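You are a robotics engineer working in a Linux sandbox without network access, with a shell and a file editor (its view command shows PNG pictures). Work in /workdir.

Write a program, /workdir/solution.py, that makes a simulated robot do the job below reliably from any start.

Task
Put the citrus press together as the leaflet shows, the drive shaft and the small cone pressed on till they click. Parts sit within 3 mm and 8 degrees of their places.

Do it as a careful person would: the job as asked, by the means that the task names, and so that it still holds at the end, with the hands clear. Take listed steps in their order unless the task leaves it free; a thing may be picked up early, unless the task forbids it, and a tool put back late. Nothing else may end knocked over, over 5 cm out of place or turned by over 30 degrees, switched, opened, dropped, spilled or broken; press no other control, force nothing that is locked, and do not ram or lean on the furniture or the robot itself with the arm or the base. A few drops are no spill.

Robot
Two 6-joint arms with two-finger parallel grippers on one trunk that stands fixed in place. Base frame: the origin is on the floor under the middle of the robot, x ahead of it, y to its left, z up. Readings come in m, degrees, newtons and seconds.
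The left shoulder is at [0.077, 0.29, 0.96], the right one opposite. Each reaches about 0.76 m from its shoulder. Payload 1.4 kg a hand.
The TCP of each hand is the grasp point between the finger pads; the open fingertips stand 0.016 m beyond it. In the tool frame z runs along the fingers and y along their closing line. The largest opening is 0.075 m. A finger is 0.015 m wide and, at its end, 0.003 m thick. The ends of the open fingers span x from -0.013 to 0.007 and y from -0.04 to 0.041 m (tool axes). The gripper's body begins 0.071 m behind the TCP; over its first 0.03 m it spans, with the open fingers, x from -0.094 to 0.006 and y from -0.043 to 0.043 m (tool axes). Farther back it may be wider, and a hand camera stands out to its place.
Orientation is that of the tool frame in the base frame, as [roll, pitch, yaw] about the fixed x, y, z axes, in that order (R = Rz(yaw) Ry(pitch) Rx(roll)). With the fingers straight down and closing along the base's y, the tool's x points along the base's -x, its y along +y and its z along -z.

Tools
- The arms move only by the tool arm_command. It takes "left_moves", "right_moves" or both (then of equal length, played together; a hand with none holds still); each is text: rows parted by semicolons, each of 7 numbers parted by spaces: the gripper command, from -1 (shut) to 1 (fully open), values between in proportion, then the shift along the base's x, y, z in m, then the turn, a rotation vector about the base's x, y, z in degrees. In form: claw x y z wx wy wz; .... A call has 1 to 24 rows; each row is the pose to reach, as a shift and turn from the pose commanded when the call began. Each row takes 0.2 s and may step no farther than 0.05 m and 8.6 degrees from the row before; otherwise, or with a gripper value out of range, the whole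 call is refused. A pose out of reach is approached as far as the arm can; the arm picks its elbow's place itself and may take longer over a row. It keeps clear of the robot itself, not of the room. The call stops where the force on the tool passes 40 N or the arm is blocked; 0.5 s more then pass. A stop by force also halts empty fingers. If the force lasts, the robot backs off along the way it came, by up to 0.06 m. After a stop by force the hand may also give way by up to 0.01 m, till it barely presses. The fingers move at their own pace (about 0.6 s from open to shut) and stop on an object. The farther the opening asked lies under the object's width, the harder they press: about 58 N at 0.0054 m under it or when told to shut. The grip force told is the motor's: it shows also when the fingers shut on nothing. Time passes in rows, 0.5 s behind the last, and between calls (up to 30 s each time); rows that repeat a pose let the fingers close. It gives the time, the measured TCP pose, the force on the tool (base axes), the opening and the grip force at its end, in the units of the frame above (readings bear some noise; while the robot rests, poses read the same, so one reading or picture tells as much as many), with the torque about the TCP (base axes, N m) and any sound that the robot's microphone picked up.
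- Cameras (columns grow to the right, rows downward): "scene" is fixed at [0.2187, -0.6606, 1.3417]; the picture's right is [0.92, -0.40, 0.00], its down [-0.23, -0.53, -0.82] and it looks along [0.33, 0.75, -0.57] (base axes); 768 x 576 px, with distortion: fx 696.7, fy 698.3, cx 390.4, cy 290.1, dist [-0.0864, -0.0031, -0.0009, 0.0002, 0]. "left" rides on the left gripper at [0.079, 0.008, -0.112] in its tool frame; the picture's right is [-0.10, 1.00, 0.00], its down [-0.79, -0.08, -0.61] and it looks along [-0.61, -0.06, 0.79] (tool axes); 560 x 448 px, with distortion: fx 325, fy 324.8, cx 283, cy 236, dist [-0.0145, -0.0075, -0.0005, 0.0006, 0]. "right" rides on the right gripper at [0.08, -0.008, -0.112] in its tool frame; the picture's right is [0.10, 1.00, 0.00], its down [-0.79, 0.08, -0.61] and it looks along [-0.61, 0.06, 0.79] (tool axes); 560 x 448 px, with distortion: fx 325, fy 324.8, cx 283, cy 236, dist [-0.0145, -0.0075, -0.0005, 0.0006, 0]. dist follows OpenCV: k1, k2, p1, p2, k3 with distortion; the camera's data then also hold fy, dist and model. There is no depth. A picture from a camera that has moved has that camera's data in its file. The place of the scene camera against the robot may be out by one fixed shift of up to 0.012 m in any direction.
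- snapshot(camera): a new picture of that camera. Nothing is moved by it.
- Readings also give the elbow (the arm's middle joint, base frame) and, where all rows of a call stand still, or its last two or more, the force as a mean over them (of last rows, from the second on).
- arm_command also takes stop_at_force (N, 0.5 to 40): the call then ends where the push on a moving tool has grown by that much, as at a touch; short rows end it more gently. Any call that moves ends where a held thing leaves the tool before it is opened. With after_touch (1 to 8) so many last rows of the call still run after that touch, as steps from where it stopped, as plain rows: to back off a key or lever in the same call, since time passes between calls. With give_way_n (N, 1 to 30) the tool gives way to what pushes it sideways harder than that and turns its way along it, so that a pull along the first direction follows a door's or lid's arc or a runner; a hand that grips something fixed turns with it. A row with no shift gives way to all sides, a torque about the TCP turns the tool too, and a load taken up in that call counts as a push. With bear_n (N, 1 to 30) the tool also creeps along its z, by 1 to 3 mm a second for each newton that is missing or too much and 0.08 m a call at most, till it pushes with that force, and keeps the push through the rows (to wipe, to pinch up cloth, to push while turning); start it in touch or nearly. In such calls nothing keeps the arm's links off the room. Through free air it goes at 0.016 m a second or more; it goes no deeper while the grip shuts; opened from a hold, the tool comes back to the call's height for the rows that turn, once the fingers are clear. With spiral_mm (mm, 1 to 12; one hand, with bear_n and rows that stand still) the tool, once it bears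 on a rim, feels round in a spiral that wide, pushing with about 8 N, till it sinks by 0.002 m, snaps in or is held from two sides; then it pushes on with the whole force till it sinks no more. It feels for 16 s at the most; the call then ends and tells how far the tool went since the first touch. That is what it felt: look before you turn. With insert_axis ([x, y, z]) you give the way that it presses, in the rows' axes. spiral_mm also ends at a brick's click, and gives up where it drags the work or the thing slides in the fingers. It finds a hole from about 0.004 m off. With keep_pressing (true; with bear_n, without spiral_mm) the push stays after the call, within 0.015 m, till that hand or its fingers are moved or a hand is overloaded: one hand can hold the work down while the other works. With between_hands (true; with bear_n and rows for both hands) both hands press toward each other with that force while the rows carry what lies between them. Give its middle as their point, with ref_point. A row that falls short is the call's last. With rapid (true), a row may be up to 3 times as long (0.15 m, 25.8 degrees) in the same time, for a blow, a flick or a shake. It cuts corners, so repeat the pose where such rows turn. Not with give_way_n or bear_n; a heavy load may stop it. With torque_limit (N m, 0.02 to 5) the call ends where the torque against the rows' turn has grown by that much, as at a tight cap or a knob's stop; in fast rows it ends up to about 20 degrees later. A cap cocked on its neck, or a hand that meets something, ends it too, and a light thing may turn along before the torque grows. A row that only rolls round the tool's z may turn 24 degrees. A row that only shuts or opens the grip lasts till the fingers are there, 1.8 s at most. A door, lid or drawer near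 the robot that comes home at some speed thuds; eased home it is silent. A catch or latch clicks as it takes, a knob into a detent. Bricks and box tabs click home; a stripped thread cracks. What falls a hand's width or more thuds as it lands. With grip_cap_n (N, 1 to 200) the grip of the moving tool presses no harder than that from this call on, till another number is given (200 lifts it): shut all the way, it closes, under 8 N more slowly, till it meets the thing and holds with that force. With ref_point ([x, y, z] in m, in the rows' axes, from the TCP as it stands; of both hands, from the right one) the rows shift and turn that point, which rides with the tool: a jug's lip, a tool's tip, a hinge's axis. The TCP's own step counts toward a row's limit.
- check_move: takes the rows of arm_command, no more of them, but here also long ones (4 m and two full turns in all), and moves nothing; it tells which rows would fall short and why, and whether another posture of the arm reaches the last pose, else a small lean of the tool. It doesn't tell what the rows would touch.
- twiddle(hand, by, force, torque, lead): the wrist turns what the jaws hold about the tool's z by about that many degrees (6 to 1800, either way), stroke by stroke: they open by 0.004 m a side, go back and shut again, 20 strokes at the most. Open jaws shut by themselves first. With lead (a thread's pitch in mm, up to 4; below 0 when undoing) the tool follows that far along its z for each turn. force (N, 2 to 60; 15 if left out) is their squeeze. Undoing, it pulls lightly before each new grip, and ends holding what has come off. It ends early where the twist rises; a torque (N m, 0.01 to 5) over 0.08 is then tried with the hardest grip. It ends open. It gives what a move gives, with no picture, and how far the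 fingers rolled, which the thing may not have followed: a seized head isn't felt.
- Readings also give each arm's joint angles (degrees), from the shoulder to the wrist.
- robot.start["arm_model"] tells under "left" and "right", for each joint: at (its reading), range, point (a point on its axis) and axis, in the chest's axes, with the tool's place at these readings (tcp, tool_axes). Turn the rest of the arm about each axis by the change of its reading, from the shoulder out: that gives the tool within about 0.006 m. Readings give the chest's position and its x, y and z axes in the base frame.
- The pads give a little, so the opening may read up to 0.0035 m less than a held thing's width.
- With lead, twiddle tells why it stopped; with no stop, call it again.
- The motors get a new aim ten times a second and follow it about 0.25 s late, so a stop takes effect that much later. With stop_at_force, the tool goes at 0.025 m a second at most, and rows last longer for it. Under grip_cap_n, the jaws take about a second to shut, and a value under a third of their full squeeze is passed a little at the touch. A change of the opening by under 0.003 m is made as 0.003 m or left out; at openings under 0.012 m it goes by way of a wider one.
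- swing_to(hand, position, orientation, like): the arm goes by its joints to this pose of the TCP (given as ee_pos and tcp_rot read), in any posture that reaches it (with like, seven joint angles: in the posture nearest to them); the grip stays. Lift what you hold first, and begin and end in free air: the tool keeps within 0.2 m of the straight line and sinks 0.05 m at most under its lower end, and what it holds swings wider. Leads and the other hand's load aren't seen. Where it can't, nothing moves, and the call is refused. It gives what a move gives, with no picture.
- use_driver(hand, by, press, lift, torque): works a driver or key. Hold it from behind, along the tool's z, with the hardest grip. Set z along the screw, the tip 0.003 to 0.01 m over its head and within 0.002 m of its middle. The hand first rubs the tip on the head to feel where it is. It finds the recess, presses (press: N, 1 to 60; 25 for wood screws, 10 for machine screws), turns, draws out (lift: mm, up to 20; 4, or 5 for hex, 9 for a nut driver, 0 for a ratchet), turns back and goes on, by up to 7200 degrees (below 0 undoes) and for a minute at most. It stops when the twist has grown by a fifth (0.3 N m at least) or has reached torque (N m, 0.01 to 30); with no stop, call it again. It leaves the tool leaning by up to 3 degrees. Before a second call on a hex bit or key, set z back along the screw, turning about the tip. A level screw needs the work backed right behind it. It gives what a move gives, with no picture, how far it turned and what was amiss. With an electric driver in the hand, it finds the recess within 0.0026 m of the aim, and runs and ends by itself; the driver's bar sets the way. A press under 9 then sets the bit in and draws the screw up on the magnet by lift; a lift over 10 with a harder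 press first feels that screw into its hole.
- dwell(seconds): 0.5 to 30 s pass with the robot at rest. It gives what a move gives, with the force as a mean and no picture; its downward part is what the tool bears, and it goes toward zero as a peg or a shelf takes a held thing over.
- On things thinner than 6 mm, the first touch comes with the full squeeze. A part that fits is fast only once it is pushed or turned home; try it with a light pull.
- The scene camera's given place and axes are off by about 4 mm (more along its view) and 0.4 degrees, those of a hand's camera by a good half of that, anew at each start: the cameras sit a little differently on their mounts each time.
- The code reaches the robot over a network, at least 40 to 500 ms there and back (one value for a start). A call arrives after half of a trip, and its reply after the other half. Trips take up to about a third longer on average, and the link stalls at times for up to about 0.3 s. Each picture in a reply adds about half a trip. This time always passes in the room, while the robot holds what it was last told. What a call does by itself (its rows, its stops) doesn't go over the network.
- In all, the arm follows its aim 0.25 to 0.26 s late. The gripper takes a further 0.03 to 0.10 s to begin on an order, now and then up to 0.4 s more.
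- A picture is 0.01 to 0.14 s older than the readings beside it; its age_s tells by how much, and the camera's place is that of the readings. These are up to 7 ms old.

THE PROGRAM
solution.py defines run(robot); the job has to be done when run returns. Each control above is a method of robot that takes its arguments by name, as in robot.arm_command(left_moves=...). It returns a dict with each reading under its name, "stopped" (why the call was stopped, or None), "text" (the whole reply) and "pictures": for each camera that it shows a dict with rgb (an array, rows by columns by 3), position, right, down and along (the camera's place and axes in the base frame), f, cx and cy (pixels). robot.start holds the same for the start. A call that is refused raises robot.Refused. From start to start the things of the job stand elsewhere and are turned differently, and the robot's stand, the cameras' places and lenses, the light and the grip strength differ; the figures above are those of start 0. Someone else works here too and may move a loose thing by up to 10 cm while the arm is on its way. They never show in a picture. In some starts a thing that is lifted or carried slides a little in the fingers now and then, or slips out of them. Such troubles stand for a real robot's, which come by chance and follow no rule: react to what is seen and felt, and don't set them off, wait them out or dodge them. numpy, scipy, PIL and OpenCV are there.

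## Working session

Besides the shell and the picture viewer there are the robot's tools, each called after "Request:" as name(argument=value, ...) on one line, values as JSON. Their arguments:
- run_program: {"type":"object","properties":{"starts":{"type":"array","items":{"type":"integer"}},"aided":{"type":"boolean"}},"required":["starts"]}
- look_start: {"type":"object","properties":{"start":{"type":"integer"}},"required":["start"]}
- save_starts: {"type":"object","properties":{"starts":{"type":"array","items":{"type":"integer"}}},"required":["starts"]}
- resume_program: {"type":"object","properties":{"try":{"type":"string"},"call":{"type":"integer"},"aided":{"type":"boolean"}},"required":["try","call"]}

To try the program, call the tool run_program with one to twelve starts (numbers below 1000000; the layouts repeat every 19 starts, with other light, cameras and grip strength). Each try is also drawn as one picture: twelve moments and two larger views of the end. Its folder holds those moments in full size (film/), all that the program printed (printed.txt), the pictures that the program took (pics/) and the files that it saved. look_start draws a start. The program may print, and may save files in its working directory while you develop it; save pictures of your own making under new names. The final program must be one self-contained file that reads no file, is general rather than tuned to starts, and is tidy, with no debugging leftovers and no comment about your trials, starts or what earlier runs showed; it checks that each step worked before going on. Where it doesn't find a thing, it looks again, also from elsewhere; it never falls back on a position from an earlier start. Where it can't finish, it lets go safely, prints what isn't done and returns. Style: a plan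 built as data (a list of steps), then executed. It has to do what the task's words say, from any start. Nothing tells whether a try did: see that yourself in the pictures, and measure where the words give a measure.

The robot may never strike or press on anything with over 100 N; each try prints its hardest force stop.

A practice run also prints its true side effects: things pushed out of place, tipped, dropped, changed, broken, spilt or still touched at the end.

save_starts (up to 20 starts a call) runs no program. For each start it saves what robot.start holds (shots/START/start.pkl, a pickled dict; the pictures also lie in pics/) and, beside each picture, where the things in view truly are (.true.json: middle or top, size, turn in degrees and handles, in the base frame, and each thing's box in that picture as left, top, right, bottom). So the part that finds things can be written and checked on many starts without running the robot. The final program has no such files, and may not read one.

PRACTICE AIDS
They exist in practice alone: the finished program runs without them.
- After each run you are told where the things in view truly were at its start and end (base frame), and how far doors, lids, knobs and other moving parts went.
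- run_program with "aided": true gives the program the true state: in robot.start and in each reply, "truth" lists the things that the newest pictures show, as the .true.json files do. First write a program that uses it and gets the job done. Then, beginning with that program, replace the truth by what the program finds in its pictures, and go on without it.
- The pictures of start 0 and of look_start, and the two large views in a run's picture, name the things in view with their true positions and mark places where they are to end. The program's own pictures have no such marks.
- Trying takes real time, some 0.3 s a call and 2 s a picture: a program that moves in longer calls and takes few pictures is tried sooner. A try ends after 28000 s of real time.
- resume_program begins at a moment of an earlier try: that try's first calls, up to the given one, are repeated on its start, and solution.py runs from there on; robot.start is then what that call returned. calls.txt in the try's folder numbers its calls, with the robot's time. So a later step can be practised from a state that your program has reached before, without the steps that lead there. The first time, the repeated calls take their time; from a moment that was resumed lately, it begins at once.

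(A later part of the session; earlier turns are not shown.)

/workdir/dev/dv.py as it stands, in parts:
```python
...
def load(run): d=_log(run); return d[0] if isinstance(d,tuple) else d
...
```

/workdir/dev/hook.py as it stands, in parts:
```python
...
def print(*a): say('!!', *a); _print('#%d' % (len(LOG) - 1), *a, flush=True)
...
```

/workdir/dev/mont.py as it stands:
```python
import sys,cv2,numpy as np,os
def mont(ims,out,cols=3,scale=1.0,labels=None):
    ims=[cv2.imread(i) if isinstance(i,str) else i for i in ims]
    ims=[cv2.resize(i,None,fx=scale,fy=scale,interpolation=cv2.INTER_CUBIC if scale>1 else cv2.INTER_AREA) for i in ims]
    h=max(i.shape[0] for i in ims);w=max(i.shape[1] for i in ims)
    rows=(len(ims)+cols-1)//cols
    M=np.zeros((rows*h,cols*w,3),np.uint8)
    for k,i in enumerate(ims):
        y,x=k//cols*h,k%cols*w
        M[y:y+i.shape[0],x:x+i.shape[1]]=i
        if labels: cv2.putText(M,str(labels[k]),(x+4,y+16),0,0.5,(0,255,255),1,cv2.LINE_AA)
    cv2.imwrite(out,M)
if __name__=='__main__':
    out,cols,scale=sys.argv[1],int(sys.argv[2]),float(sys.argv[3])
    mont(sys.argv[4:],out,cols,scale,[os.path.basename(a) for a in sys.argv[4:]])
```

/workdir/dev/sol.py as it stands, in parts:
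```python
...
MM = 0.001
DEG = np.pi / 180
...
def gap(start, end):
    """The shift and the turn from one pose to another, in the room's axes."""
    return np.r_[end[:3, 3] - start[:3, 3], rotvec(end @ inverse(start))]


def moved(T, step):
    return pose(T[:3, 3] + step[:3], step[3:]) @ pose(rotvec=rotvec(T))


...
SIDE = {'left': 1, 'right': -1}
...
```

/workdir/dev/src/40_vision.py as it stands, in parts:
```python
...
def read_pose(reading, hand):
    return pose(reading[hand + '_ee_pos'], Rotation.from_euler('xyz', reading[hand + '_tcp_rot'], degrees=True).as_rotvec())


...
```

```bash
cd /workdir; ls runs | tail -30; cat tmp/d.sh; cat dev/dv.py; cat tmp/rv.py; cat tmp/p1.py; nproc
```

```text
004_start12
005_start10
006_start2
007_start7
008_start2
009_start2
010_start0
010_start2
011_start0
012_start8
013_start8
014_start8
015_start22
015_start24
015_start26
015_start27
015_start31
015_start37
016_start20
016_start23
016_start25
016_start28
016_start30
016_start32
016_start33
016_start34
016_start35
016_start36
016_start45
016_start46
#!/bin/bash
# d.sh run from to : detail lines between call numbers, without view lines unless V=1
awk -v a=$2 -v b=$3 '{n=substr($1,2)+0; if($1 ~ /^#/) keep=(n>=a&&n<=b); if(keep) print}' /workdir/runs/$1/detail.txt | { [ -n "$V" ] && cat || grep -v "^#[0-9]*  v[0-9]"; } | cut -c1-${W:-170}
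import sys,time,pickle,glob,json; sys.path.insert(0,'/workdir/dev')
from sol import *
from mont import mont
np.set_printoptions(precision=4, suppress=True, linewidth=200)
TN={'citrus press base':'base','juice jug':'jug','pulp strainer':'strainer','pulp wiper':'wiper','clear dome':'yoghurt dome'}
import functools
@functools.lru_cache(2)
def _log(run): return pickle.load(open(sorted(glob.glob(f'/workdir/runs/{run}*/log.pkl'))[0],'rb'))
def load(run): d=_log(run); return d[0] if isinstance(d,tuple) else d
def truth_of(lst): return {TN.get(t['name'],t['name']):t for t in lst}
def shot(s):
    st=pickle.load(open(f'/workdir/shots/{s}/start.pkl','rb')); T={}
    for f in glob.glob(f'/workdir/shots/{s}/pics/*.true.json'):
        d=json.load(open(f)); T.update(truth_of(d if isinstance(d,list) else d.get('things',d.get('truth',[]))))
    return st,T
def draw(v,b,names=None,around=None,size=500,zoom=None,flip=True):
    names=names or b.things()+([v.camera] if v.camera in SIDE else [])
    f=-1 if v.camera in SIDE and flip else 1; h,w=v.image.shape[:2]
    if around is None: k=(zoom or 1); dim=(int(w*k),int(h*k)); c=np.array([w-1,h-1])/2
    else:
        P=v.pixel(carry(b.where(around,v.lens),SHAPES[around].skin(0.005))); lo,hi=P.min(0),P.max(0); c=(lo+hi)/2; k=zoom or size/((hi-lo).max()*1.15+14); dim=(size,size)
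    k*=f; M=np.array([[k,0,dim[0]/2-k*c[0]],[0,k,dim[1]/2-k*c[1]]])
    im=cv2.warpAffine(np.ascontiguousarray(v.data['rgb'][:,:,::-1]),M,dim,flags=cv2.INTER_CUBIC)
    for n in names:
        if n=='-': continue
        o=v.outline(b,n)
        if o is None: continue
        for p in o.pixels@M[:,:2].T+M[:,2]: cv2.circle(im,tuple(np.int32(p*16)),16 if abs(k)>1.6 else 8,(255,0,255) if n not in('seal ring','wiper') else (255,255,0),-1,cv2.LINE_AA,4)
    return im
ORDER=['base','strainer','large cone','wiper','seal ring','small cone','shaft holder','drive shaft','jug','dust cover','yoghurt dome']
def frames(L,b):
    """yields views in order, following the readings in belief holder b[0]"""
    for i,(n,kw,o) in enumerate(L):
        if 'left_ee_pos' in o:
            for h in SIDE: b[0].follow(h,read_pose(o,h),o[h+'_grip_width'])
        for c,p in o.get('pictures',{}).items(): yield i,View(c,p),truth_of(o.get('truth',[]))
def short(n): return n.split()[-1][:3]+n[0]
def true_belief(s):
    st,T=shot(s); b=first_belief(st)
    for n,t in T.items():
        if n in SHAPES:
            P=pose([*t['centre'][:2],TABLE+(0.005 if n=='drive shaft' else 0)],Z*t['yaw']*DEG)
            b.put(n,None,P@pose(-0.005*X) if n=='jug' else P,LYING_LOOSE)
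    c=[(b.where(n)[:2,3],SHAPES[n].radius) for n in b.things() if n!='yoghurt dome']
    return b,(min(p[0]-r for p,r in c),max(p[0]+r for p,r in c),min(p[1]-r for p,r in c),max(p[1]+r for p,r in c))
def views(run):
    d=_log(run); V=d[1] if isinstance(d,tuple) else pickle.load(open(sorted(glob.glob(f'/workdir/runs/{run}*/views.pkl'))[0],'rb')); out=[]
    for i,c,d,x,y in V:
        d=d if d['rgb'].ndim==3 else dict(d,rgb=cv2.imdecode(d['rgb'],1)); a,b=Belief(),Belief(); a.__dict__,b.__dict__=x,y; out.append((i,c,d,a,b))
    return out
"""rv.py part cols size run:from:to[:r]... crops round the believed part (before-belief if unknown after)"""
import sys; sys.path.insert(0,'/workdir/dev')
from dv import *
N=[n for n in ORDER if short(n)==sys.argv[1]][0]; ims=[]; lab=[]
for a in sys.argv[4:]:
    run,lo,hi,*m=a.split(':'); V=views(run); m=m[0] if m else 'o'
    for k,(i,c,d,x,y) in enumerate(V):
        b=y if y.knows(N) else x
        if int(lo)<=i<=int(hi) and b.knows(N):
            for mode in m: ims.append(draw(View(c,d),b,['-'] if mode=='r' else None,around=N,size=int(sys.argv[3]),zoom=int(sys.argv[3])/ (3.3*SHAPES[N].size*d['f']/np.linalg.norm(b.where(N,c+' lens')[:3,3])))); lab.append('%s #%d %s'%(run[-2:],i,c[0]))
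mont(ims,'/workdir/tmp/a.png',int(sys.argv[2]),1,lab)
import sys; sys.path.insert(0,'dev')
from dv import *
class R: pass
for s in map(int,sys.argv[1:]):
    b,bounds=true_belief(s); out=[]; t0=time.time(); job=Job.__new__(Job); job.rig=R(); job.rig.belief=b; job.rig.bounds=bounds; job.done=[]
    b.put('drive shaft','shaft holder',pose(5*MM*Z),LYING_LOOSE)
    for st in PLAN:
        job.step=st; o=short(st.part)+':'
        for k in range(5):
            pr=b,bounds,st,job.site(job.seat()),not st.socket,[]
            m=next_move(*pr)
            if m.cost>2*AWKWARD: m=cheapest([m,*clearing_moves(*pr)])
            if m.cost==np.inf: o+='NONE'; break
            p=m.step.part
            o+='%s%s%d/%d %.1f'%('' if m.step is st else '['+p+']',m.hand[0],heading(b.where(p)@m.grasp@turn(Y,180)),round(np.arctan2(-m.grasp[2,0],-m.grasp[2,2])/DEG),m.cost)
            if m.stop is None: break
            o+=' via(%d,%d,%d) '%(*(m.stop[:2,3]*1000),heading(m.stop)); b.put(p,None,m.stop,LYING_LOOSE)
        out.append(o); b.put(st.part,'base',pose(st.seat*MM*Z),LYING_LOOSE); job.done.append(st.part)
    print(s,'%.0fs'%(time.time()-t0),' | '.join(out),flush=True)
2
```

```bash
cd /workdir; for s in 30 25 35 36; do echo == $s; grep -n -A45 "PICK seal ring" runs/016_start$s/detail.txt | grep -v " v[0-9]" | cut -c1-170 | head -50; done
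```

```text
== 30
45:#52 PICK seal ring right cost 2.9 yaw 60 lean 43 stop None
49-#68    in hand [ 7.7  0.  16.8] lean 42.6 w 28.2 f 0.6
51-#71    in hand [ 7.9  0.  16.5] lean 42.6 w 28.2 f 0.8
52-#74   thread 98 True [ 0.8 97.3  0.2]
54-#75    in hand [ 8.   0.  16.3] lean 42.8 w 28.2 f 0.8
55-#83   thread 87 True [ 0.3 87.5  0.1]
56-#86   thread 70.5 True [ 0.6 67.1  0.2]
58-#87    in hand [ 8.5  0.  15.6] lean 43.1 w 27.9 f 56.2
59-#94   thread 59.5 False [ 0.5 65.7  0.6]
60-#95   WIGGLE [ -1.1   0.  -14.8  -0.1   0.6   0.1]
61-#98   thread 70.5 True [ 0.2 70.8  0.2]
63-#99    in hand [ 9.   0.  14.6] lean 44.5 w 27.5 f 55.6
65-#105   thread 59.5 False [ 1.4 67.   0.6]
66-#106   WIGGLE [ -0.7  -0.4 -10.8  -0.4   0.3   0. ]
67-#107 !! seal ring: it does not find its way in
69-#112    in hand [ 9.4 -0.1 14.1] lean 45.2 w 27.5 f 55.3
71-#115    in hand [ 9.7 -0.1 13.8] lean 45.5 w 27.5 f 55.5
72-#118   thread 98 True [ 0.7 96.5  0.4]
74-#119    in hand [ 9.8 -0.2 13.6] lean 45.7 w 27.5 f 55.3
75-#128   thread 87 False [ 2.1 91.2  0.9]
76-#129   WIGGLE [ 0.1 -0.8 -9.6 -0.7  0.1  0.3]
77-#131   thread 98 True [ 1.3 98.3  0.4]
79-#132    in hand [10.  -0.2 13.3] lean 45.8 w 27.5 f 55.8
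81-#143   thread 87 False [ 2.9 91.8  1.2]
82-#144   WIGGLE [ -6.5  -4.3 -18.   -1.5   2.3  -0.2]
83-#145 !! seal ring: it does not find its way in
85-#150    in hand [10.1 -0.2 13.1] lean 46.3 w 27.5 f 55.2
87-#153    in hand [10.2 -0.2 13. ] lean 46.4 w 27.5 f 54.8
88-#157   thread 98 True [ 0.5 97.6  0.2]
90-#158    in hand [10.3 -0.2 12.9] lean 46.5 w 27.5 f 54.8
== 25
39:#47 PICK seal ring left cost 2.7 yaw -45 lean 36 stop None
43-#62    in hand [ 7.2 -0.2 17.4] lean 35.8 w 28.1 f 0.5
45-#65    in hand [ 7.  -0.1 17.7] lean 35.6 w 28.1 f 1.1
46-#68   thread 98 True [ 0.7 97.   0.1]
48-#69    in hand [ 6.9 -0.1 17.9] lean 35.6 w 28.1 f 1.4
49-#73   thread 87 True [ 0.5 87.   0.2]
50-#75   thread 70.5 True [ 0.4 71.   0.2]
52-#76   refit seal ring 0.76
53-#76    in hand [ 8.7 -0.  14.8] lean 31.2 w 29.0 f 6.4
54-#81 l {} F [-1.1, 2.2, -0.4] w 0.0274 45.3 ['stopped in row 3 (left hand): the held thing left the tool; the commanded pose is now the measured one']
55-#84   thread 59.5 False [ 0.6 62.2  0.6]
56-#85   WIGGLE [ -1.1   0.4 -10.6   0.3   0.8   0.1]
57-#89   thread 70.5 True [ 0.8 78.7  0.3]
59-#90   refit seal ring 0.20
60-#90    in hand [ 8.7 -0.  14.8] lean 31.2 w 27.4 f 45.0
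62-#103   thread 59.5 True [ 0.3 60.5  0.3]
63-#105   thread 3 False [ 0.5 59.6  0.4]
64-#106   WIGGLE [  1.9  -0.2 -34.1   0.5   1.4   0.4]
65-#109   thread 3 False [ 0.7 59.6  0.8]
66-#110   press 4 F [1.25, -1.63, 4.76] moved [-1.3 -0.1 -0.1  0.2 -0.1 -0.1]
67-#111   press 8 F [-0.44, 0.02, 7.84] moved [-1.2  0.3 -1.   0.4 -0.   0.1]
68-#112   press 12 F [-1.07, -0.13, 11.72] moved [-1.7  1.2 -2.2  0.6  0.1  0.1]
70-#114   refit seal ring 0.44
71-#114    in hand [ 8.7 -0.  14.8] lean 31.2 w 27.4 f 45.4
72-#114 !! seal ring: it does not go home
74-#119   refit seal ring 0.19
75-#119    in hand [ 8.7 -0.  14.8] lean 31.2 w 27.4 f 45.7
77-#124   refit seal ring 0.25
78-#124    in hand [ 8.7 -0.  14.8] lean 31.2 w 27.4 f 44.9
79-#135   thread 3 False [1.6 4.2 0.5]
80-#136   press 4 F [1.03, -1.74, 3.68] moved [-0.2  0.4  0.   0.   0.1 -0. ]
81-#137   press 8 F [0.33, -0.94, 7.84] moved [-0.4  0.8 -0.8 -0.1  0.1 -0. ]
82-#138   press 12 F [-0.33, 0.34, 11.99] moved [-1.8  0.8 -1.2  0.5  0.1 -0.1]
84-#140   refit seal ring 0.31
== 35
41:#48 PICK seal ring right cost 3.2 yaw 60 lean 43 stop None
45-#65    in hand [ 8.2  0.2 15.5] lean 43.4 w 28.5 f 1.3
47-#68    in hand [ 8.5  0.2 15. ] lean 43.5 w 28.5 f 1.0
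48-#73   thread 98 True [ 1.7 98.5  0.2]
50-#74    in hand [ 8.7  0.1 14.7] lean 43.6 w 28.5 f 1.1
51-#83   thread 87 True [ 0.8 84.2  0.1]
52-#85   thread 70.5 True [ 1.  71.1  0.3]
54-#86   refit seal ring 0.41
55-#86 !! seal ring: it slipped out of the fingers
57-#92   search l seal ring False
59-#95   search r seal ring False
61-#96   search s seal ring False
63-#99   search l seal ring False
65-#102   search r seal ring False
67-#103   search s seal ring False
69-#106   search l seal ring False
71-#109   search r seal ring False
73-#110   search s seal ring False
75-#114   search l seal ring False
77-#118   search r seal ring False
79-#119   search s seal ring False
81-#122   search l seal ring False
83-#125   search r seal ring False
85-#126   search s seal ring False
86-#126 !! seal ring: the seal ring is nowhere to be seen
--
89:#131 PICK seal ring left cost 2.7 yaw -26 lean 36 stop None
92-#146   thread 33.55608937033338 True [ 1.6 34.8  0.4]
94-#148   refit seal ring 0.53
95-#148    in hand [ 7.9 -1.7 18.6] lean 50.1 w 28.9 f 10.5
97-#150    in hand [ 9.8 -0.9 18.4] lean 54.4 w 28.9 f 10.9
98-#154   thread 98 True [ 0.6 97.6  0.2]
100-#155    in hand [10.2 -0.8 17.7] lean 54.7 w 28.9 f 11.3
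101-#158   thread 87 True [ 0.5 86.   0.2]
102-#160   thread 70.5 True [ 0.7 70.9  0.2]
104-#161    in hand [10.6 -0.6 16.9] lean 54.9 w 28.9 f 10.6
105-#167   thread 59.5 False [10.7 66.1  3. ]
106-#168   WIGGLE [ -6.    4.4 -16.2   1.6   2.3   0. ]
107-#172   thread 70.5 True [ 1.2 71.8  0.2]
109-#173   refit seal ring 0.58
110-#173    in hand [10.6 -0.6 16.9] lean 54.9 w 28.5 f 9.0
112-#183   thread 59.5 True [ 1.4 57.5  0.5]
113-#185   thread 3 False [ 6.9 57.1  2.4]
114-#186   WIGGLE [ -9.2   5.5 -24.1   2.1   3.7  -0.1]
115-#189   thread 3 False [11.6 55.2  4.1]
116-#190   press 4 F [-1.14, 0.93, 4.31] moved [-5.2  3.  -5.3  0.9  1.2  0.2]
117-#191   press 8 F [-2.29, 1.67, 8.35] moved [-6.2  2.5 -7.5  0.9  1.7 -0. ]
118-#192 l {} F [1.1, -0.2, -0.4] w 0.0269 0.2 ['stopped in row 8 (left hand): the held thing left the tool; the commanded pose is now the measured one']
119-#192   press 12 F [2.26, -1.42, 3.7] moved [-31.3  20.3 -55.    6.    9.4   0.3]
120-#193   home [36.8 -2.3  8.4]
== 36
45:#58 PICK seal ring right cost 3.8 yaw 89 lean 36 stop None
47-#61   refit base 1.05
50-#71   refit seal ring 0.01
51-#71 !! seal ring: it slipped out of the fingers
53-#77   search l seal ring (None, array([505.6, -53.2, 740. ]))
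54:#77 PICK seal ring right cost 5.3 yaw 89 lean 36 stop None
58-#93    in hand [ 6.6 -0.  17.3] lean 36.1 w 27.8 f 2.1
60-#96    in hand [ 7.   0.1 17.9] lean 36.2 w 27.8 f 1.9
61-#99   thread 98 True [ 1.7 96.2  0.4]
63-#100    in hand [ 7.1  0.  17.8] lean 36.2 w 27.8 f 1.5
64-#108   thread 87 True [ 0.4 86.4  0.2]
65-#110   thread 70.5 True [ 0.6 69.8  0.1]
67-#111    in hand [ 7.5  0.  17.3] lean 36.4 w 28.5 f 4.4
68-#114   thread 59.5 True [ 0.5 60.1  0.2]
69-#117 r {} F [-1.6, -0.5, 0.4] w 0.0278 1.9 ['stopped in row 4 (right hand): the held thing left the tool; the commanded pose is now the measured one']
70-#118   thread 3 False [15.2 35.   3.1]
71-#119   WIGGLE [-1.5  0.1  1.8  0.1 -0.2  0.1]
72-#125   thread 3 True [9.9 0.6 2. ]
73-#126   press 4 F [-0.62, -0.8, 4.77] moved [-0.6 -0.3 -0.6 -0.2  0.1  0.1]
74-#127   home [9.5 0.6 1.9]
76-#130 DONE rins in base: [-0.  -0.  50.2] tilt 1.1 head -60.2 t 234 real 449
77-#130 PICK jug left cost 1.4 yaw -19 lean 22 stop None
79-#134   refit jug 0.09
80-#134   search l jug False
81-#134   search l jug False
82-#134 !! jug: it is not where it was
84-#138   search l jug (None, array([442.6, 107.9, 740. ]))
85-#138 PICK jug left cost 1.2 yaw -24 lean 22 stop None
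87-#140   refit jug 1.12
90-#148    in hand [13.5  0.  40.5] lean 21.6 w 36.5 f 51.9
92-#151    in hand [13.4  0.  40.5] lean 21.6 w 36.5 f 51.4
93-#161   thread 17.5 True [ 0.4 16.9  0.3]
95-#162    in hand [13.4  0.1 40.4] lean 21.5 w 36.5 f 52.1
96-#170   thread 6.5 True [0.6 1.5 0.2]
97-#172   thread 3 True [0.5 2.6 0.3]
98-#173   press 4 F [0.69, -0.75, 3.8] moved [-0.6  0.4 -1.9  0.1 -0.  -0.4]
99-#174   home [0.4 0.9 0.5]
```

```bash
cd /workdir; cat tmp/g.py; python tmp/g.py 016_start36 112 128; grep -c "left the tool" runs/016*/detail.txt; ls runs/016_start36 | head -30
```

```text
import sys; sys.path.insert(0,'/workdir/dev')
from dv import *
np.set_printoptions(precision=1, suppress=True, linewidth=200)
L=load(sys.argv[1])
for i in range(int(sys.argv[2]),int(sys.argv[3])+1):
    n,kw,o=L[i]
    if n!='arm_command': continue
    h='left' if 'left_moves' in kw else 'right'
    rows=kw[h+'_moves'].split(';'); r=np.array(rows[-1].split(),float)
    print(i,h[0],len(rows),'claw %.2f'%((r[0]+1)*37.5),r[1:4]*1000,'z %.1f'%(o[h+'_ee_pos'][2]*1000),'w %.1f f %.1f'%(o[h+'_grip_width']*1000,o[h+'_gripper_force']),o[h+'_wrist_force'],o.get('heard',''),o['stopped'] or '')
112 r 2 claw 28.00 [ 0.9  0.7 -3.1] z 867.3 w 28.5 f 4.1 [0.6, 0.1, 0.8]  
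113 r 3 claw 28.00 [ 0.2  0.  -5. ] z 866.6 w 28.5 f 4.0 [-0.7, -0.3, 2.8]  
114 r 2 claw 28.00 [-0.2 -0.2 -5. ] z 860.2 w 28.5 f 4.7 [-3.5, -3.3, 1.8]  
115 r 3 claw 28.00 [ -0.2  -0.2 -10. ] z 857.6 w 28.5 f 4.5 [-1.3, -2.7, 4.3]  
116 r 3 claw 28.00 [-1.2 -0.7 -9.9] z 851.8 w 28.5 f 5.1 [-1.6, -1.6, 5.2]  
117 r 4 claw 28.00 [  1.8   1.  -10.1] z 841.6 w 27.8 f 1.9 [-1.6, -0.5, 0.4]  stopped in row 4 (right hand): the held thing left the tool; the commanded pose is now the measured one
118 r 4 claw 28.00 [  2.5   1.4 -10.1] z 834.2 w 27.5 f 0.0 [-0.1, 0.0, 1.0]  
119 r 24 claw 28.00 [0. 0. 0.] z 829.7 w 27.5 f 0.8 [1.7, 1.8, -2.6]  
120 r 2 claw 28.00 [ 1.5 -0.1  0.2] z 829.9 w 27.5 f 0.5 [-0.4, 0.4, -0.2]  
121 r 4 claw 28.00 [-7.7 -4.5 -9.5] z 827.4 w 27.7 f 1.3 [1.8, 1.7, 0.2]  
122 r 4 claw 28.00 [  1.7   1.1 -10.1] z 814.7 w 27.7 f 1.2 [0.9, 0.8, 0.2]  
123 r 3 claw 28.00 [-5.9 -3.7 -6.9] z 812.4 w 27.7 f 1.1 [0.1, 0.3, 0.2]  
124 r 3 claw 28.00 [ 2.4  1.5 -5.1] z 805.4 w 27.7 f 0.3 [-0.1, 0.2, 1.4]  
125 r 2 claw 28.00 [ 1.4  1.  -3.5] z 800.1 w 27.7 f 1.0 [0.3, -0.4, 1.6]  
126 r 6 claw 28.00 [-13.6  -8.8 -13.3] z 799.5 w 27.7 f 1.6 [-0.4, -0.5, 4.4]  
127 r 3 claw 28.00 [15.8 11.6 18.2] z 800.2 w 27.7 f 1.6 [-0.3, -0.4, -0.5]  
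128 r 6 claw 45.00 [0. 0. 0.] z 800.6 w 44.6 f 0.1 [0.6, 0.8, -0.2]  
runs/016_start20/detail.txt:0
runs/016_start23/detail.txt:1
runs/016_start25/detail.txt:1
runs/016_start28/detail.txt:1
runs/016_start30/detail.txt:0
runs/016_start32/detail.txt:1
runs/016_start33/detail.txt:0
runs/016_start34/detail.txt:0
runs/016_start35/detail.txt:1
runs/016_start36/detail.txt:1
runs/016_start45/detail.txt:0
runs/016_start46/detail.txt:0
calls.txt
cp_conl_381.pkl
cp_cons_342.pkl
cp_covd_418.pkl
cp_jugj_176.pkl
cp_rins_129.pkl
cp_shad_57.pkl
cp_strs_269.pkl
cp_survey_5.pkl
cp_wipw_306.pkl
detail.txt
film
film.png
log.pkl
pics
printed.txt
solution.py
```

```bash
cd /workdir; for s in 20 23 28 32 33 34 45; do echo == $s; sed -n '/PICK seal ring/,/DONE rins/p' runs/016_start$s/detail.txt | grep -v " v[0-9]" | cut -c1-120 | head -24; done
```

```text
== 20
#48 PICK seal ring right cost 3.0 yaw 74 lean 36 stop None
#62    in hand [ 6.5  0.1 18.9] lean 36.2 w 28.0 f 0.7
#65    in hand [ 6.5  0.1 18.8] lean 36.1 w 28.0 f 0.3
#68   thread 98 True [ 0.7 98.9  0.3]
#69    in hand [ 6.6  0.1 18.6] lean 36.1 w 28.0 f 1.1
#73   thread 87 True [ 0.2 86.   0.3]
#76   thread 70.5 True [ 0.8 69.3  0.4]
#77    in hand [ 6.8  0.1 18.1] lean 35.8 w 28.6 f 4.0
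#81   thread 59.5 True [ 0.8 53.8  0.5]
#87   thread 3 True [0.3 2.9 0.1]
#88   press 4 F [2.61, 1.79, 2.45] moved [-1.8 -0.6 -4.8 -0.2  0.4  0. ]
#89   home [ 1.9 -0.7  0.3]
#92 DONE rins in base: [-0.1 -0.4 50.1] tilt 0.4 head 75.1 t 157 real 333
== 23
#41 PICK seal ring right cost 2.8 yaw 60 lean 36 stop None
#59    in hand [ 6.4  0.1 18. ] lean 36.0 w 28.2 f 0.9
#62    in hand [ 6.3  0.1 18.1] lean 36.0 w 28.2 f 1.4
#65   thread 98 True [ 1.2 97.2  0.2]
#66    in hand [ 6.3  0.1 18.2] lean 35.9 w 28.2 f 1.0
#75   thread 87 True [ 0.4 86.2  0.2]
#78   thread 70.5 True [ 0.1 68.9  0.3]
#79    in hand [ 6.8  0.  17.2] lean 35.7 w 29.2 f 6.6
#84   thread 59.5 True [ 1.8 58.8  0.6]
#88 r {} F [1.2, 0.4, 0.2] w 0.0282 0.4 ['stopped in row 4 (right hand): the held thing left the tool; the commanded pos
#91   thread 3 True [1.6 2.6 0.3]
#92   press 4 F [-2.12, -1.55, 2.54] moved [-1.5 -1.1 -3.3 -0.3  0.3 -0.1]
#93   home [0.7 0.  0.2]
#96 DONE rins in base: [ 0.2  0.1 50.4] tilt 0.1 head 59.9 t 200 real 375
== 28
#44 PICK seal ring right cost 2.6 yaw 59 lean 36 stop None
#59    in hand [ 6.   0.1 18.2] lean 35.9 w 28.2 f 1.2
#62    in hand [ 6.2  0.1 18.3] lean 35.9 w 28.2 f 1.3
#66   thread 98 True [ 0.9 98.4  0.2]
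#67    in hand [ 6.2  0.1 18.2] lean 35.8 w 28.2 f 0.6
#74   thread 87 True [ 1.  85.7  0.2]
#77   thread 70.5 True [ 0.9 67.5  0.1]
#78    in hand [ 6.7 -0.  17.3] lean 35.6 w 29.2 f 6.2
#84   thread 59.5 True [ 2.7 56.9  0.8]
#87 r {} F [2.0, 0.7, 0.6] w 0.028 0.1 ['stopped in row 4 (right hand): the held thing left the tool; the commanded pose
#90   thread 3 True [0.5 2.9 0.2]
#91   press 4 F [2.52, 2.22, 4.15] moved [-2.6 -2.1 -6.1 -0.5  1.  -0.1]
#92   home [ 3.4 -1.1  0.9]
#95 DONE rins in base: [ 0.4  0.2 50.7] tilt 1.2 head 59.7 t 168 real 334
== 32
#58 PICK seal ring right cost 2.8 yaw 45 lean 36 stop None
#70    in hand [ 6.8  0.1 18.2] lean 36.2 w 28.1 f 0.5
#73    in hand [ 7.  0. 18.] lean 36.4 w 28.1 f 0.8
#76   thread 98 True [ 0.2 97.9  0.4]
#77    in hand [ 7.   0.  17.9] lean 36.3 w 28.1 f 0.7
#85   thread 87 True [ 0.5 86.8  0.2]
#87   thread 70.5 True [ 1.9 70.5  0.5]
#88    in hand [ 7.4  0.  17.3] lean 36.1 w 28.4 f 4.3
#94   thread 59.5 True [ 0.9 57.1  0.3]
#97 r {} F [0.4, -0.3, 0.3] w 0.0277 0.5 ['stopped in row 4 (right hand): the held thing left the tool; the commanded po
#100   thread 3 True [1.2 4.  0.2]
#101   press 4 F [0.82, 0.48, 1.79] moved [-5.7 -1.6 -6.2 -0.6  1.4  0.2]
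#102   home [ 5.2 -0.3  1.3]
#105 DONE rins in base: [-0.  -0.2 50.4] tilt 1.4 head 75.1 t 199 real 403
== 33
#47 PICK seal ring right cost 3.4 yaw 89 lean 43 stop None
#51   refit seal ring 0.01
#51   search r seal ring (None, array([298.3, 261.2, 740.2]))
#51 !! seal ring: it is not where it was
#54 PICK seal ring right cost 3.0 yaw 60 lean 36 stop None
#64    in hand [ 5.6  0.  18.4] lean 36.1 w 26.5 f 2.3
#68    in hand [ 5.2  0.1 19. ] lean 35.9 w 26.5 f 2.1
#70   thread 98 True [ 0.9 98.9  0.2]
#71    in hand [ 4.8  0.1 19.6] lean 35.8 w 26.5 f 2.3
#78   thread 87 True [ 0.3 87.2  0.3]
#81   thread 70.5 True [ 0.5 70.3  0.2]
#82    in hand [ 5.5  0.2 18.5] lean 35.3 w 28.3 f 54.6
#86   thread 59.5 True [ 0.8 59.9  0.3]
#93   thread 3 True [0.7 2.3 0.4]
#94   press 4 F [-0.41, -0.36, 4.06] moved [-0.9  0.3 -3.  -0.1  0.3 -0.1]
#95   home [2.4 1.7 0.4]
#98 DONE rins in base: [-0.4  0.3 50.8] tilt 0.5 head 75.2 t 192 real 367
== 34
#59 PICK seal ring right cost 3.0 yaw 59 lean 36 stop None
#72    in hand [ 6.1  0.2 18.7] lean 36.1 w 27.4 f 2.1
#75    in hand [ 5.8  0.2 19.2] lean 36.1 w 27.4 f 1.6
#78   thread 98 True [ 0.5 97.4  0.1]
#79    in hand [ 5.6  0.2 19.6] lean 35.9 w 27.4 f 1.6
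#86   thread 87 True [ 0.1 85.2  0.2]
#88   thread 70.5 True [ 1.4 69.5  0.5]
#89    in hand [ 6.2  0.2 18.4] lean 35.5 w 29.3 f 12.5
#93   thread 59.5 True [ 0.7 60.   0.3]
#100   thread 3 True [0.5 2.4 0.2]
#101   press 4 F [-0.88, -0.36, 2.21] moved [-1.   0.7 -3.8  0.   0.3  0.1]
#102   home [0.8 0.2 0.1]
#105 DONE rins in base: [ 0.3 -0.1 50.5] tilt 1.3 head 60.0 t 196 real 396
== 45
#66 PICK seal ring right cost 5.8 yaw 45 lean 35 stop None
#81    in hand [-5.7  0.  18.9] lean -35.6 w 27.7 f 1.0
#85    in hand [-6.  -0.  19.4] lean -35.1 w 27.7 f 0.9
#90   thread 98 True [ 0.7 96.1  0.2]
#91    in hand [-6.1  0.  19.7] lean -34.9 w 27.7 f 1.2
#96   thread 87 True [ 1.3 86.4  0.4]
#98   thread 70.5 True [ 0.4 71.2  0.1]
#99    in hand [-4.8 -0.2 17.4] lean -35.8 w 29.3 f 10.1
#108   thread 59.5 False [ 2.1 65.   1.2]
#109   WIGGLE [-2.1 -1.2  0.7 -0.1  0.5  0.1]
#115   thread 3 True [0.6 1.6 0.2]
#116   press 4 F [-0.24, 1.03, 3.63] moved [-0.9  0.4 -2.2  0.3  0.3  0. ]
#117   home [1.  1.  0.3]
#124 DONE rins in base: [ 0.5 -0.3 50.9] tilt 0.7 head -165.2 t 253 real 480
```

```bash
cd /workdir; cat > tmp/s1.py <<'E'
import sys; sys.path.insert(0,'/workdir/dev')
from dv import *
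np.set_printoptions(precision=1, suppress=True, linewidth=200)
for s in (20,23,28,32,33,34,36,45):
    L=load('016_start%d'%s); cmd={h:read_pose(L[0][2],h) for h in SIDE}; out=[]
    for i,(n,kw,o) in enumerate(L):
        if n!='arm_command': continue
        h='left' if 'left_moves' in kw else 'right'
        rows=kw[h+'_moves'].split(';'); r=np.array(rows[-1].split(),float)[1:]*(1,1,1,DEG,DEG,DEG)
        cmd[h]=read_pose(o,h) if o['stopped'] else moved(cmd[h],r)
        st=gap(read_pose(o,h),cmd[h])/(MM,MM,MM,DEG,DEG,DEG)
        if len(rows)<24: out.append(np.r_[np.hypot(*st[:2]),st[2],np.linalg.norm(st[3:]),r[2]/MM,o[h+'_wrist_force'][2],o[h+'_ee_pos'][2],len(rows)])
    a=np.array(out); free=a[:,5]>0.935
    dn=a[(a[:,3]<-4)&(a[:,6]<=4)]
    print(s,len(a),free.sum(),'free side',np.percentile(a[free,0],[50,95,100]),'z',np.percentile(a[free,1],[0,5,50,95,100]),'rot',np.percentile(a[free,2],[50,95,100]),'| down z',np.percentile(dn[:,1],[0,5,25,50,95]),'side',np.percentile(dn[:,0],[50,95]))
E
python tmp/s1.py
```

```text
20 288 54 free side [1.9 3.9 9.9] z [-15.9  -2.2   2.3   7.    8. ] rot [0.6 1.4 3.6] | down z [-14.5  -5.4  -3.1  -1.3   6.6] side [1.4 3.2]
23 294 49 free side [ 2.   3.2 13.2] z [-20.1  -1.6   2.    8.6   9.7] rot [0.6 1.5 4.5] | down z [-17.9  -5.   -2.1  -0.3   7.3] side [1.6 3.2]
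28 280 51 free side [ 2.2  3.8 16.4] z [-21.9  -2.4   3.    8.7   9.1] rot [0.7 1.9 4.9] | down z [-18.5  -6.7  -2.8  -0.9   8.4] side [1.6 3.7]
32 305 51 free side [1.7 3.  8.3] z [-11.5  -1.9   1.7   5.7   7.4] rot [0.6 1.2 2.9] | down z [-15.3  -5.5  -2.4  -1.3   5.2] side [1.3 2.7]
33 281 48 free side [1.7 3.6 8.1] z [-9.9 -1.5  3.   5.2  6.5] rot [0.5 1.  2.6] | down z [-6.6 -5.1 -2.5 -1.3  4.1] side [1.4 3.1]
34 320 44 free side [1.8 2.7 8.6] z [-12.8  -0.9   1.8   5.8   7.2] rot [0.6 1.1 3. ] | down z [-22.5  -9.5  -2.1  -1.1   4.6] side [1.3 2.9]
36 349 40 free side [1.4 2.4 8.1] z [-9.5 -0.7  1.8  6.3  6.3] rot [0.5 1.2 2.7] | down z [-28.3 -12.2  -2.8  -1.2   5.5] side [1.5 4.2]
45 295 45 free side [1.4 3.3 7.9] z [-11.8  -0.9   1.7   5.4   6. ] rot [0.5 1.3 3.1] | down z [-12.4  -3.6  -2.7  -1.    5.1] side [1.3 2.7]
```

```bash
cd /workdir; for s in 20 23 25 28 30 32 33 34 35 36 45 46; do echo "== $s shaft: $(sed -n '/PICK drive shaft/,/DONE shad/p' runs/016_start$s/detail.txt | grep -E "thread (10|3|21) |WIGGLE|home|press" | sed -E 's/#[0-9]+ +//; s/ F .*//; s/ +/ /g' | tr '\n' ';' | cut -c1-260)"; done;  for s in 20 23 28 32 33 34 35 36 45; do echo "== $s cone: $(sed -n '/PICK small cone/,/DONE cons/p' runs/016_start$s/detail.txt | grep -E "thread (9|3|20) |WIGGLE|home|press" | sed -E 's/#[0-9]+ +//; s/ F .*//; s/ +/ /g' | tr '\n' ';' | cut -c1-400)"; done
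```

```text
== 20 shaft: thread 21 True [ 1. 20.4 0.4];thread 10 True [0.2 9.8 0.2];thread 3 True [1.1 2.4 0.2];press 4;press 10;press 16;press 21;press 26;home [ 1.3 -0.9 0.2];
== 23 shaft: thread 21 True [ 1.9 19.1 0.5];thread 10 True [0.2 9.3 0.2];thread 3 True [0.1 1.7 0.3];press 4;press 10;press 16;press 21;home [1.1 0. 0.2];
== 25 shaft: thread 21 True [ 0.6 21.5 0.2];thread 10 True [0.5 9. 0.2];thread 3 True [0.4 1.2 0.1];press 4;press 10;press 16;home [ 0.5 -0.2 0.5];
== 28 shaft: thread 21 True [ 0.6 21.3 0.3];thread 10 True [ 1. 10.5 0.4];thread 3 True [0.7 2.5 0.2];press 4;press 10;press 16;press 21;home [ 1.1 -0.1 0.4];
== 30 shaft: thread 21 True [ 0.6 18.3 0.2];thread 10 False [ 0.9 11.2 0.3];WIGGLE [0.6 3.1 2. 0.3 0.4 0.1];thread 3 True [0.9 2.8 0.1];press 4;press 10;press 16;press 21;press 26;home [ 1.8 -0.6 0.2];
== 32 shaft: thread 21 True [ 0.6 20.5 0.3];thread 10 False [ 1.9 15.6 0.6];WIGGLE [-3.4 -2.9 -9.9 -1.1 1.2 -0.1];thread 21 True [ 0.2 20.3 0.3];thread 10 True [ 0.3 10. 0.2];thread 3 True [0.1 1.7 0.1];press 4;press 10;press 16;home [1.4 0.9 0.3];
== 33 shaft: thread 21 True [ 1.2 18. 0.2];thread 10 True [ 0.3 10.3 0.1];thread 3 True [0.2 2.5 0.2];press 4;press 10;press 16;press 21;home [ 0.6 -1.1 0.5];
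== 34 shaft: thread 21 True [ 1.4 17.1 0.2];thread 10 False [ 2. 13.8 0.5];WIGGLE [ -5.2 -3.4 -14.4 -1.1 1.4 -0.3];thread 21 True [ 0.2 20.4 0.3];thread 10 True [0.6 8.9 0.2];thread 3 True [0.5 2.1 0.2];press 4;press 10;press 16;press 21;press 26;home [ 0.3 -0.2 0.4];
== 35 shaft: thread 21 True [ 1. 21.1 0.5];thread 10 True [ 0.4 10.5 0.2];thread 3 True [0.4 3.1 0.2];press 4;press 10;press 16;press 21;home [ 0.5 -2. 0.1];
== 36 shaft: thread 21 True [ 1.3 21.1 0.4];thread 10 True [ 0.7 11. 0.2];thread 3 False [ 0.8 10.6 0.4];WIGGLE [ -3.4 -1.2 -28.4 -0.6 1.5 0.1];thread 3 False [ 0.9 11.1 0.4];press 4;press 10;press 16;press 21;press 26;press 31;home [ 0.7 -1.4 1.3];
== 45 shaft: thread 21 True [ 1. 21.5 0. ];thread 10 True [ 0.7 10.8 0.4];thread 3 True [0.6 3.7 0.4];press 4;press 10;press 16;press 21;home [ 0.3 -0.5 0.3];
== 46 shaft: thread 21 True [ 1.6 19.9 0.3];thread 10 True [0.3 9.2 0.1];thread 3 True [0.1 3.4 0.1];press 4;press 10;press 16;home [ 0.4 -0.8 0.2];
== 20 cone: thread 20 True [ 1.5 18.2 0.1];thread 9 True [0.3 7.3 0.2];thread 3 True [0.5 2.1 0.2];press 4;press 10;press 16;press 21;home [ 2. -1.5 0.6];
== 23 cone: thread 20 True [ 1.7 18.1 0.6];thread 9 True [0.6 6.7 0. ];thread 3 True [0.6 2.8 0.1];press 4;press 10;press 16;press 21;press 26;home [ 1.5 -1. 0.4];
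== 28 cone: thread 20 True [ 1.3 15.3 0.6];thread 9 False [ 2. 10. 0.6];WIGGLE [-0.8 3.4 -0.7 0.4 0.2 -0. ];thread 3 True [2.9 4.4 0.4];press 4;press 10;press 16;press 21;home [ 3.6 -0.6 0.7];
== 32 cone: thread 20 True [ 1.1 19.9 0.4];thread 9 True [1.2 8.3 0.3];thread 3 True [1.2 1.7 0.2];press 4;press 10;press 16;press 21;press 26;home [ 2.1 -0.8 0.8];
== 33 cone: thread 20 True [ 0.3 20.2 0.2];thread 9 True [0.6 8. 0.2];thread 3 True [0.7 2.5 0.3];press 4;press 10;press 16;press 21;home [ 0.5 -0.1 0.6];
== 34 cone: thread 20 True [ 1.4 20.1 0.4];thread 9 True [1.2 9.9 0.4];thread 3 False [1.4 9. 0.7];WIGGLE [ -3.2 -2.6 -22.4 -1.2 2.2 0.1];thread 3 False [1.5 9.6 0.7];press 4;press 10;press 16;press 21;press 26;press 31;!! small cone: it does not go home;thread 20 True [ 1. 19.6 0.3];thread 9 True [1.4 9.9 0.6];thread 3 True [0.8 3.8 0.2];press 4;press 10;press 16;press 21;home [ 1.9 -0.7 0.5];
== 35 cone: thread 20 True [ 1.1 17.6 0.3];thread 9 True [1. 8.3 0.5];thread 3 True [0.7 1.7 0.5];press 4;press 10;press 16;press 21;home [ 2.3 -1.6 1.2];
== 36 cone: thread 20 True [ 1.4 19.9 0.6];thread 9 True [1.4 8.8 0.1];thread 3 True [0.9 3.8 0.1];press 4;press 10;press 16;press 21;home [ 1.8 -0.1 0.3];
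== 45 cone: thread 3 True [0.9 3.1 0.4];press 4;home [3.8 0.4 0.9];WIGGLE [-2.1 -1.2 0.7 -0.1 0.5 0.1];thread 3 True [0.6 1.6 0.2];press 4;home [1. 1. 0.3];thread 3 True [0.9 2.3 0.3];press 4;home [ 0.8 -0.2 0.4];thread 3 True [1.2 0.7 0.2];press 4;home [1.2 0.6 0.4];thread 3 True [0.4 2.9 0.1];press 4;home [ 0.3 -0.4 0.2];thread 20 True [ 0.5 17.5 0.2];thread 9 True [1. 9.8 0.6];thread 3 True [0.9 1.4 0.1];p
```

```bash
cd /workdir/dev; python ../tmp/rv.py rins 4 300 016_start35:86:86:ro 016_start35:127:131:ro 016_start25:76:76:ro 016_start25:90:90:ro 016_start25:91:100:ro
```

```text
(no output)
```

View /workdir/tmp/a.png

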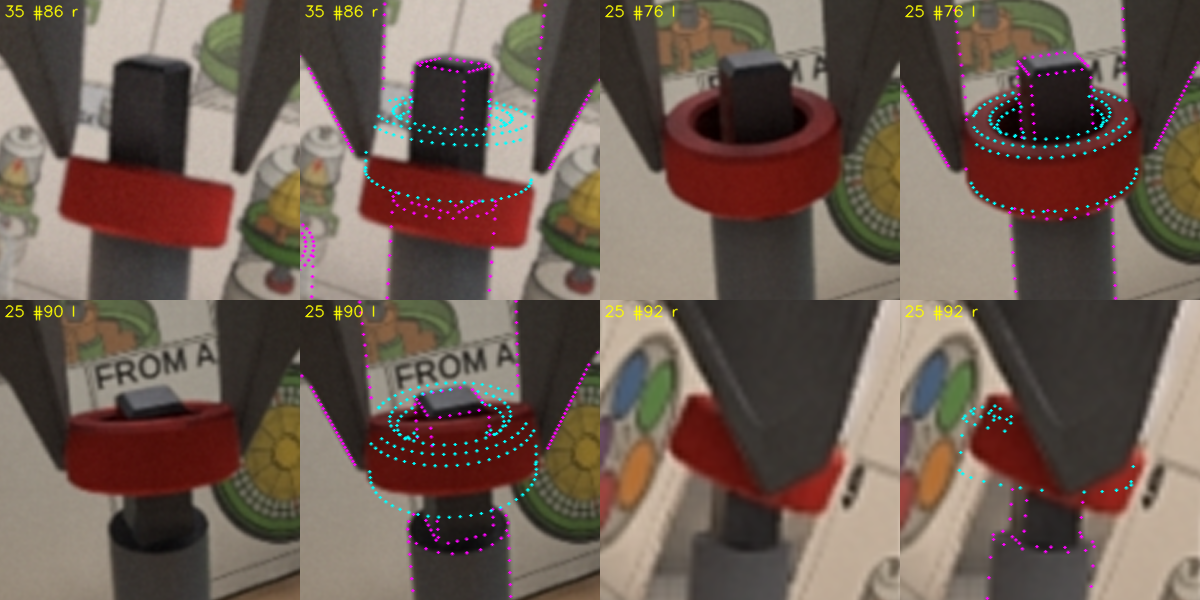

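```bash
cd /workdir; grep -h "out of reach\|robot's body" runs/016*/detail.txt | cut -c1-700 | head -8; python - <<'E'
import sys; sys.path.insert(0,'/workdir/dev')
from dv import *
import glob,os
seen=0
for r in sorted(glob.glob('/workdir/runs/01[2-5]*')):
    try: L=load(os.path.basename(r))
    except Exception as e: continue
    k=0
    for i,(n,kw,o) in enumerate(L):
        t=o.get('text','')
        if 'out of reach' in t and k<2:
            k+=1; h='left' if 'left_moves' in kw else 'right'
            print(r[-11:],i,len(kw.get(h+'_moves','').split(';')),[l[:520] for l in t.split('\n') if 'out of reach' in l], o['stopped'], [k_ for k_ in o if not k_.startswith(('left','right','chest'))])
E
```

```text
#354 l {} F [0.6, 0.0, 0.7] w 0.0572 0.0 ["left hand out of reach, approached as far as the arm can: row 1 (row 1: the arm can't take that pose from this posture; short by 0.0 m and 3.0 degrees)"]
#48 l {} F [0.4, -0.9, 0.3] w 0.0446 0.1 ["left hand out of reach, approached as far as the arm can: row 4 (row 4: the arm would meet the robot's body; short by 0.014 m and 2.0 degrees)"]
#51 l {} F [-3.9, 2.8, 0.4] w 0.0446 0.1 ["left hand out of reach, approached as far as the arm can: row 1 (row 1: the arm would meet the robot's body; short by 0.003 m and 0.0 degrees)"]
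#55 l {} F [0.2, 1.5, 0.8] w 0.0446 0.1 ["left hand out of reach, approached as far as the arm can: row 1 (row 1: the arm would meet the robot's body; short by 0.013 m and 0.0 degrees)"]
#59 l {} F [0.4, -0.8, 0.2] w 0.0446 0.1 ["left hand out of reach, approached as far as the arm can: row 1 (row 1: the arm would meet the robot's body; short by 0.011 m and 0.0 degrees)"]
#63 l {} F [-0.1, 1.5, -1.6] w 0.0446 0.0 ["left hand out of reach, approached as far as the arm can: row 1 (row 1: the arm would meet the robot's body; short by 0.02 m and 1.0 degrees)"]
#67 l {} F [0.8, 0.6, -0.7] w 0.0446 0.1 ["left hand out of reach, approached as far as the arm can: row 1 (row 1: the arm would meet the robot's body; short by 0.019 m and 0.0 degrees)"]
#70 l {} F [1.6, -0.9, -0.4] w 0.0446 0.0 ["left hand out of reach, approached as far as the arm can: row 1 (row 1: the arm would meet the robot's body; short by 0.019 m and 0.0 degrees)"]
015_start27 28 24 ['left hand out of reach, approached as far as the arm can: row 9 (row 9: joint 6 at its end (1 is at the shoulder); short by 0.002 m and 4.0 degrees)'] None ['stopped', 'text', 't']
015_start27 29 24 ['left hand out of reach, approached as far as the arm can: row 2 (row 2: joint 6 at its end (1 is at the shoulder); short by 0.002 m and 6.0 degrees)'] None ['stopped', 'text', 't']
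```

```bash
cd /workdir; W=420 tmp/d.sh 016_start46 55 110 | head -30; python tmp/g.py 016_start35 478 492 | head -20; grep -n "out of reach" runs/016_start35/detail.txt | cut -c1-30
```

```text
#55 l {} F [0.2, 1.5, 0.8] w 0.0446 0.1 ["left hand out of reach, approached as far as the arm can: row 1 (row 1: the arm would meet the robot's body; short by 0.013 m and 0.0 degrees)"]
#55 !! seal ring: the arm cannot get there
#58 PICK seal ring left cost 7.6 yaw -30 lean 35 stop None
#59 l {} F [0.4, -0.8, 0.2] w 0.0446 0.1 ["left hand out of reach, approached as far as the arm can: row 1 (row 1: the arm would meet the robot's body; short by 0.011 m and 0.0 degrees)"]
#59 !! seal ring: the arm cannot get there
#62 PICK seal ring left cost 7.6 yaw -30 lean 35 stop None
#63 l {} F [-0.1, 1.5, -1.6] w 0.0446 0.0 ["left hand out of reach, approached as far as the arm can: row 1 (row 1: the arm would meet the robot's body; short by 0.02 m and 1.0 degrees)"]
#63 !! seal ring: the arm cannot get there
#66 PICK seal ring left cost 7.6 yaw -30 lean 35 stop None
#67 l {} F [0.8, 0.6, -0.7] w 0.0446 0.1 ["left hand out of reach, approached as far as the arm can: row 1 (row 1: the arm would meet the robot's body; short by 0.019 m and 0.0 degrees)"]
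#67 !! seal ring: the arm cannot get there
#69 PICK seal ring left cost 7.6 yaw -30 lean 35 stop None
#70 l {} F [1.6, -0.9, -0.4] w 0.0446 0.0 ["left hand out of reach, approached as far as the arm can: row 1 (row 1: the arm would meet the robot's body; short by 0.019 m and 0.0 degrees)"]
#70 !! seal ring: the arm cannot get there
#70 FAILED rins in base: [147.2 179.6   0.2] tilt 0.0 head -95.8 t 182 real 355
#71 !! Not done: seal ring, jug, strainer, wiper, small cone, large cone, dust cover
199:#354 l {} F [0.6, 0.0, 0.7Traceback (most recent call last):
  File "/workdir/tmp/g.py", line 6, in <module>
    n,kw,o=L[i]
           ~^^^
IndexError: list index out of range
```

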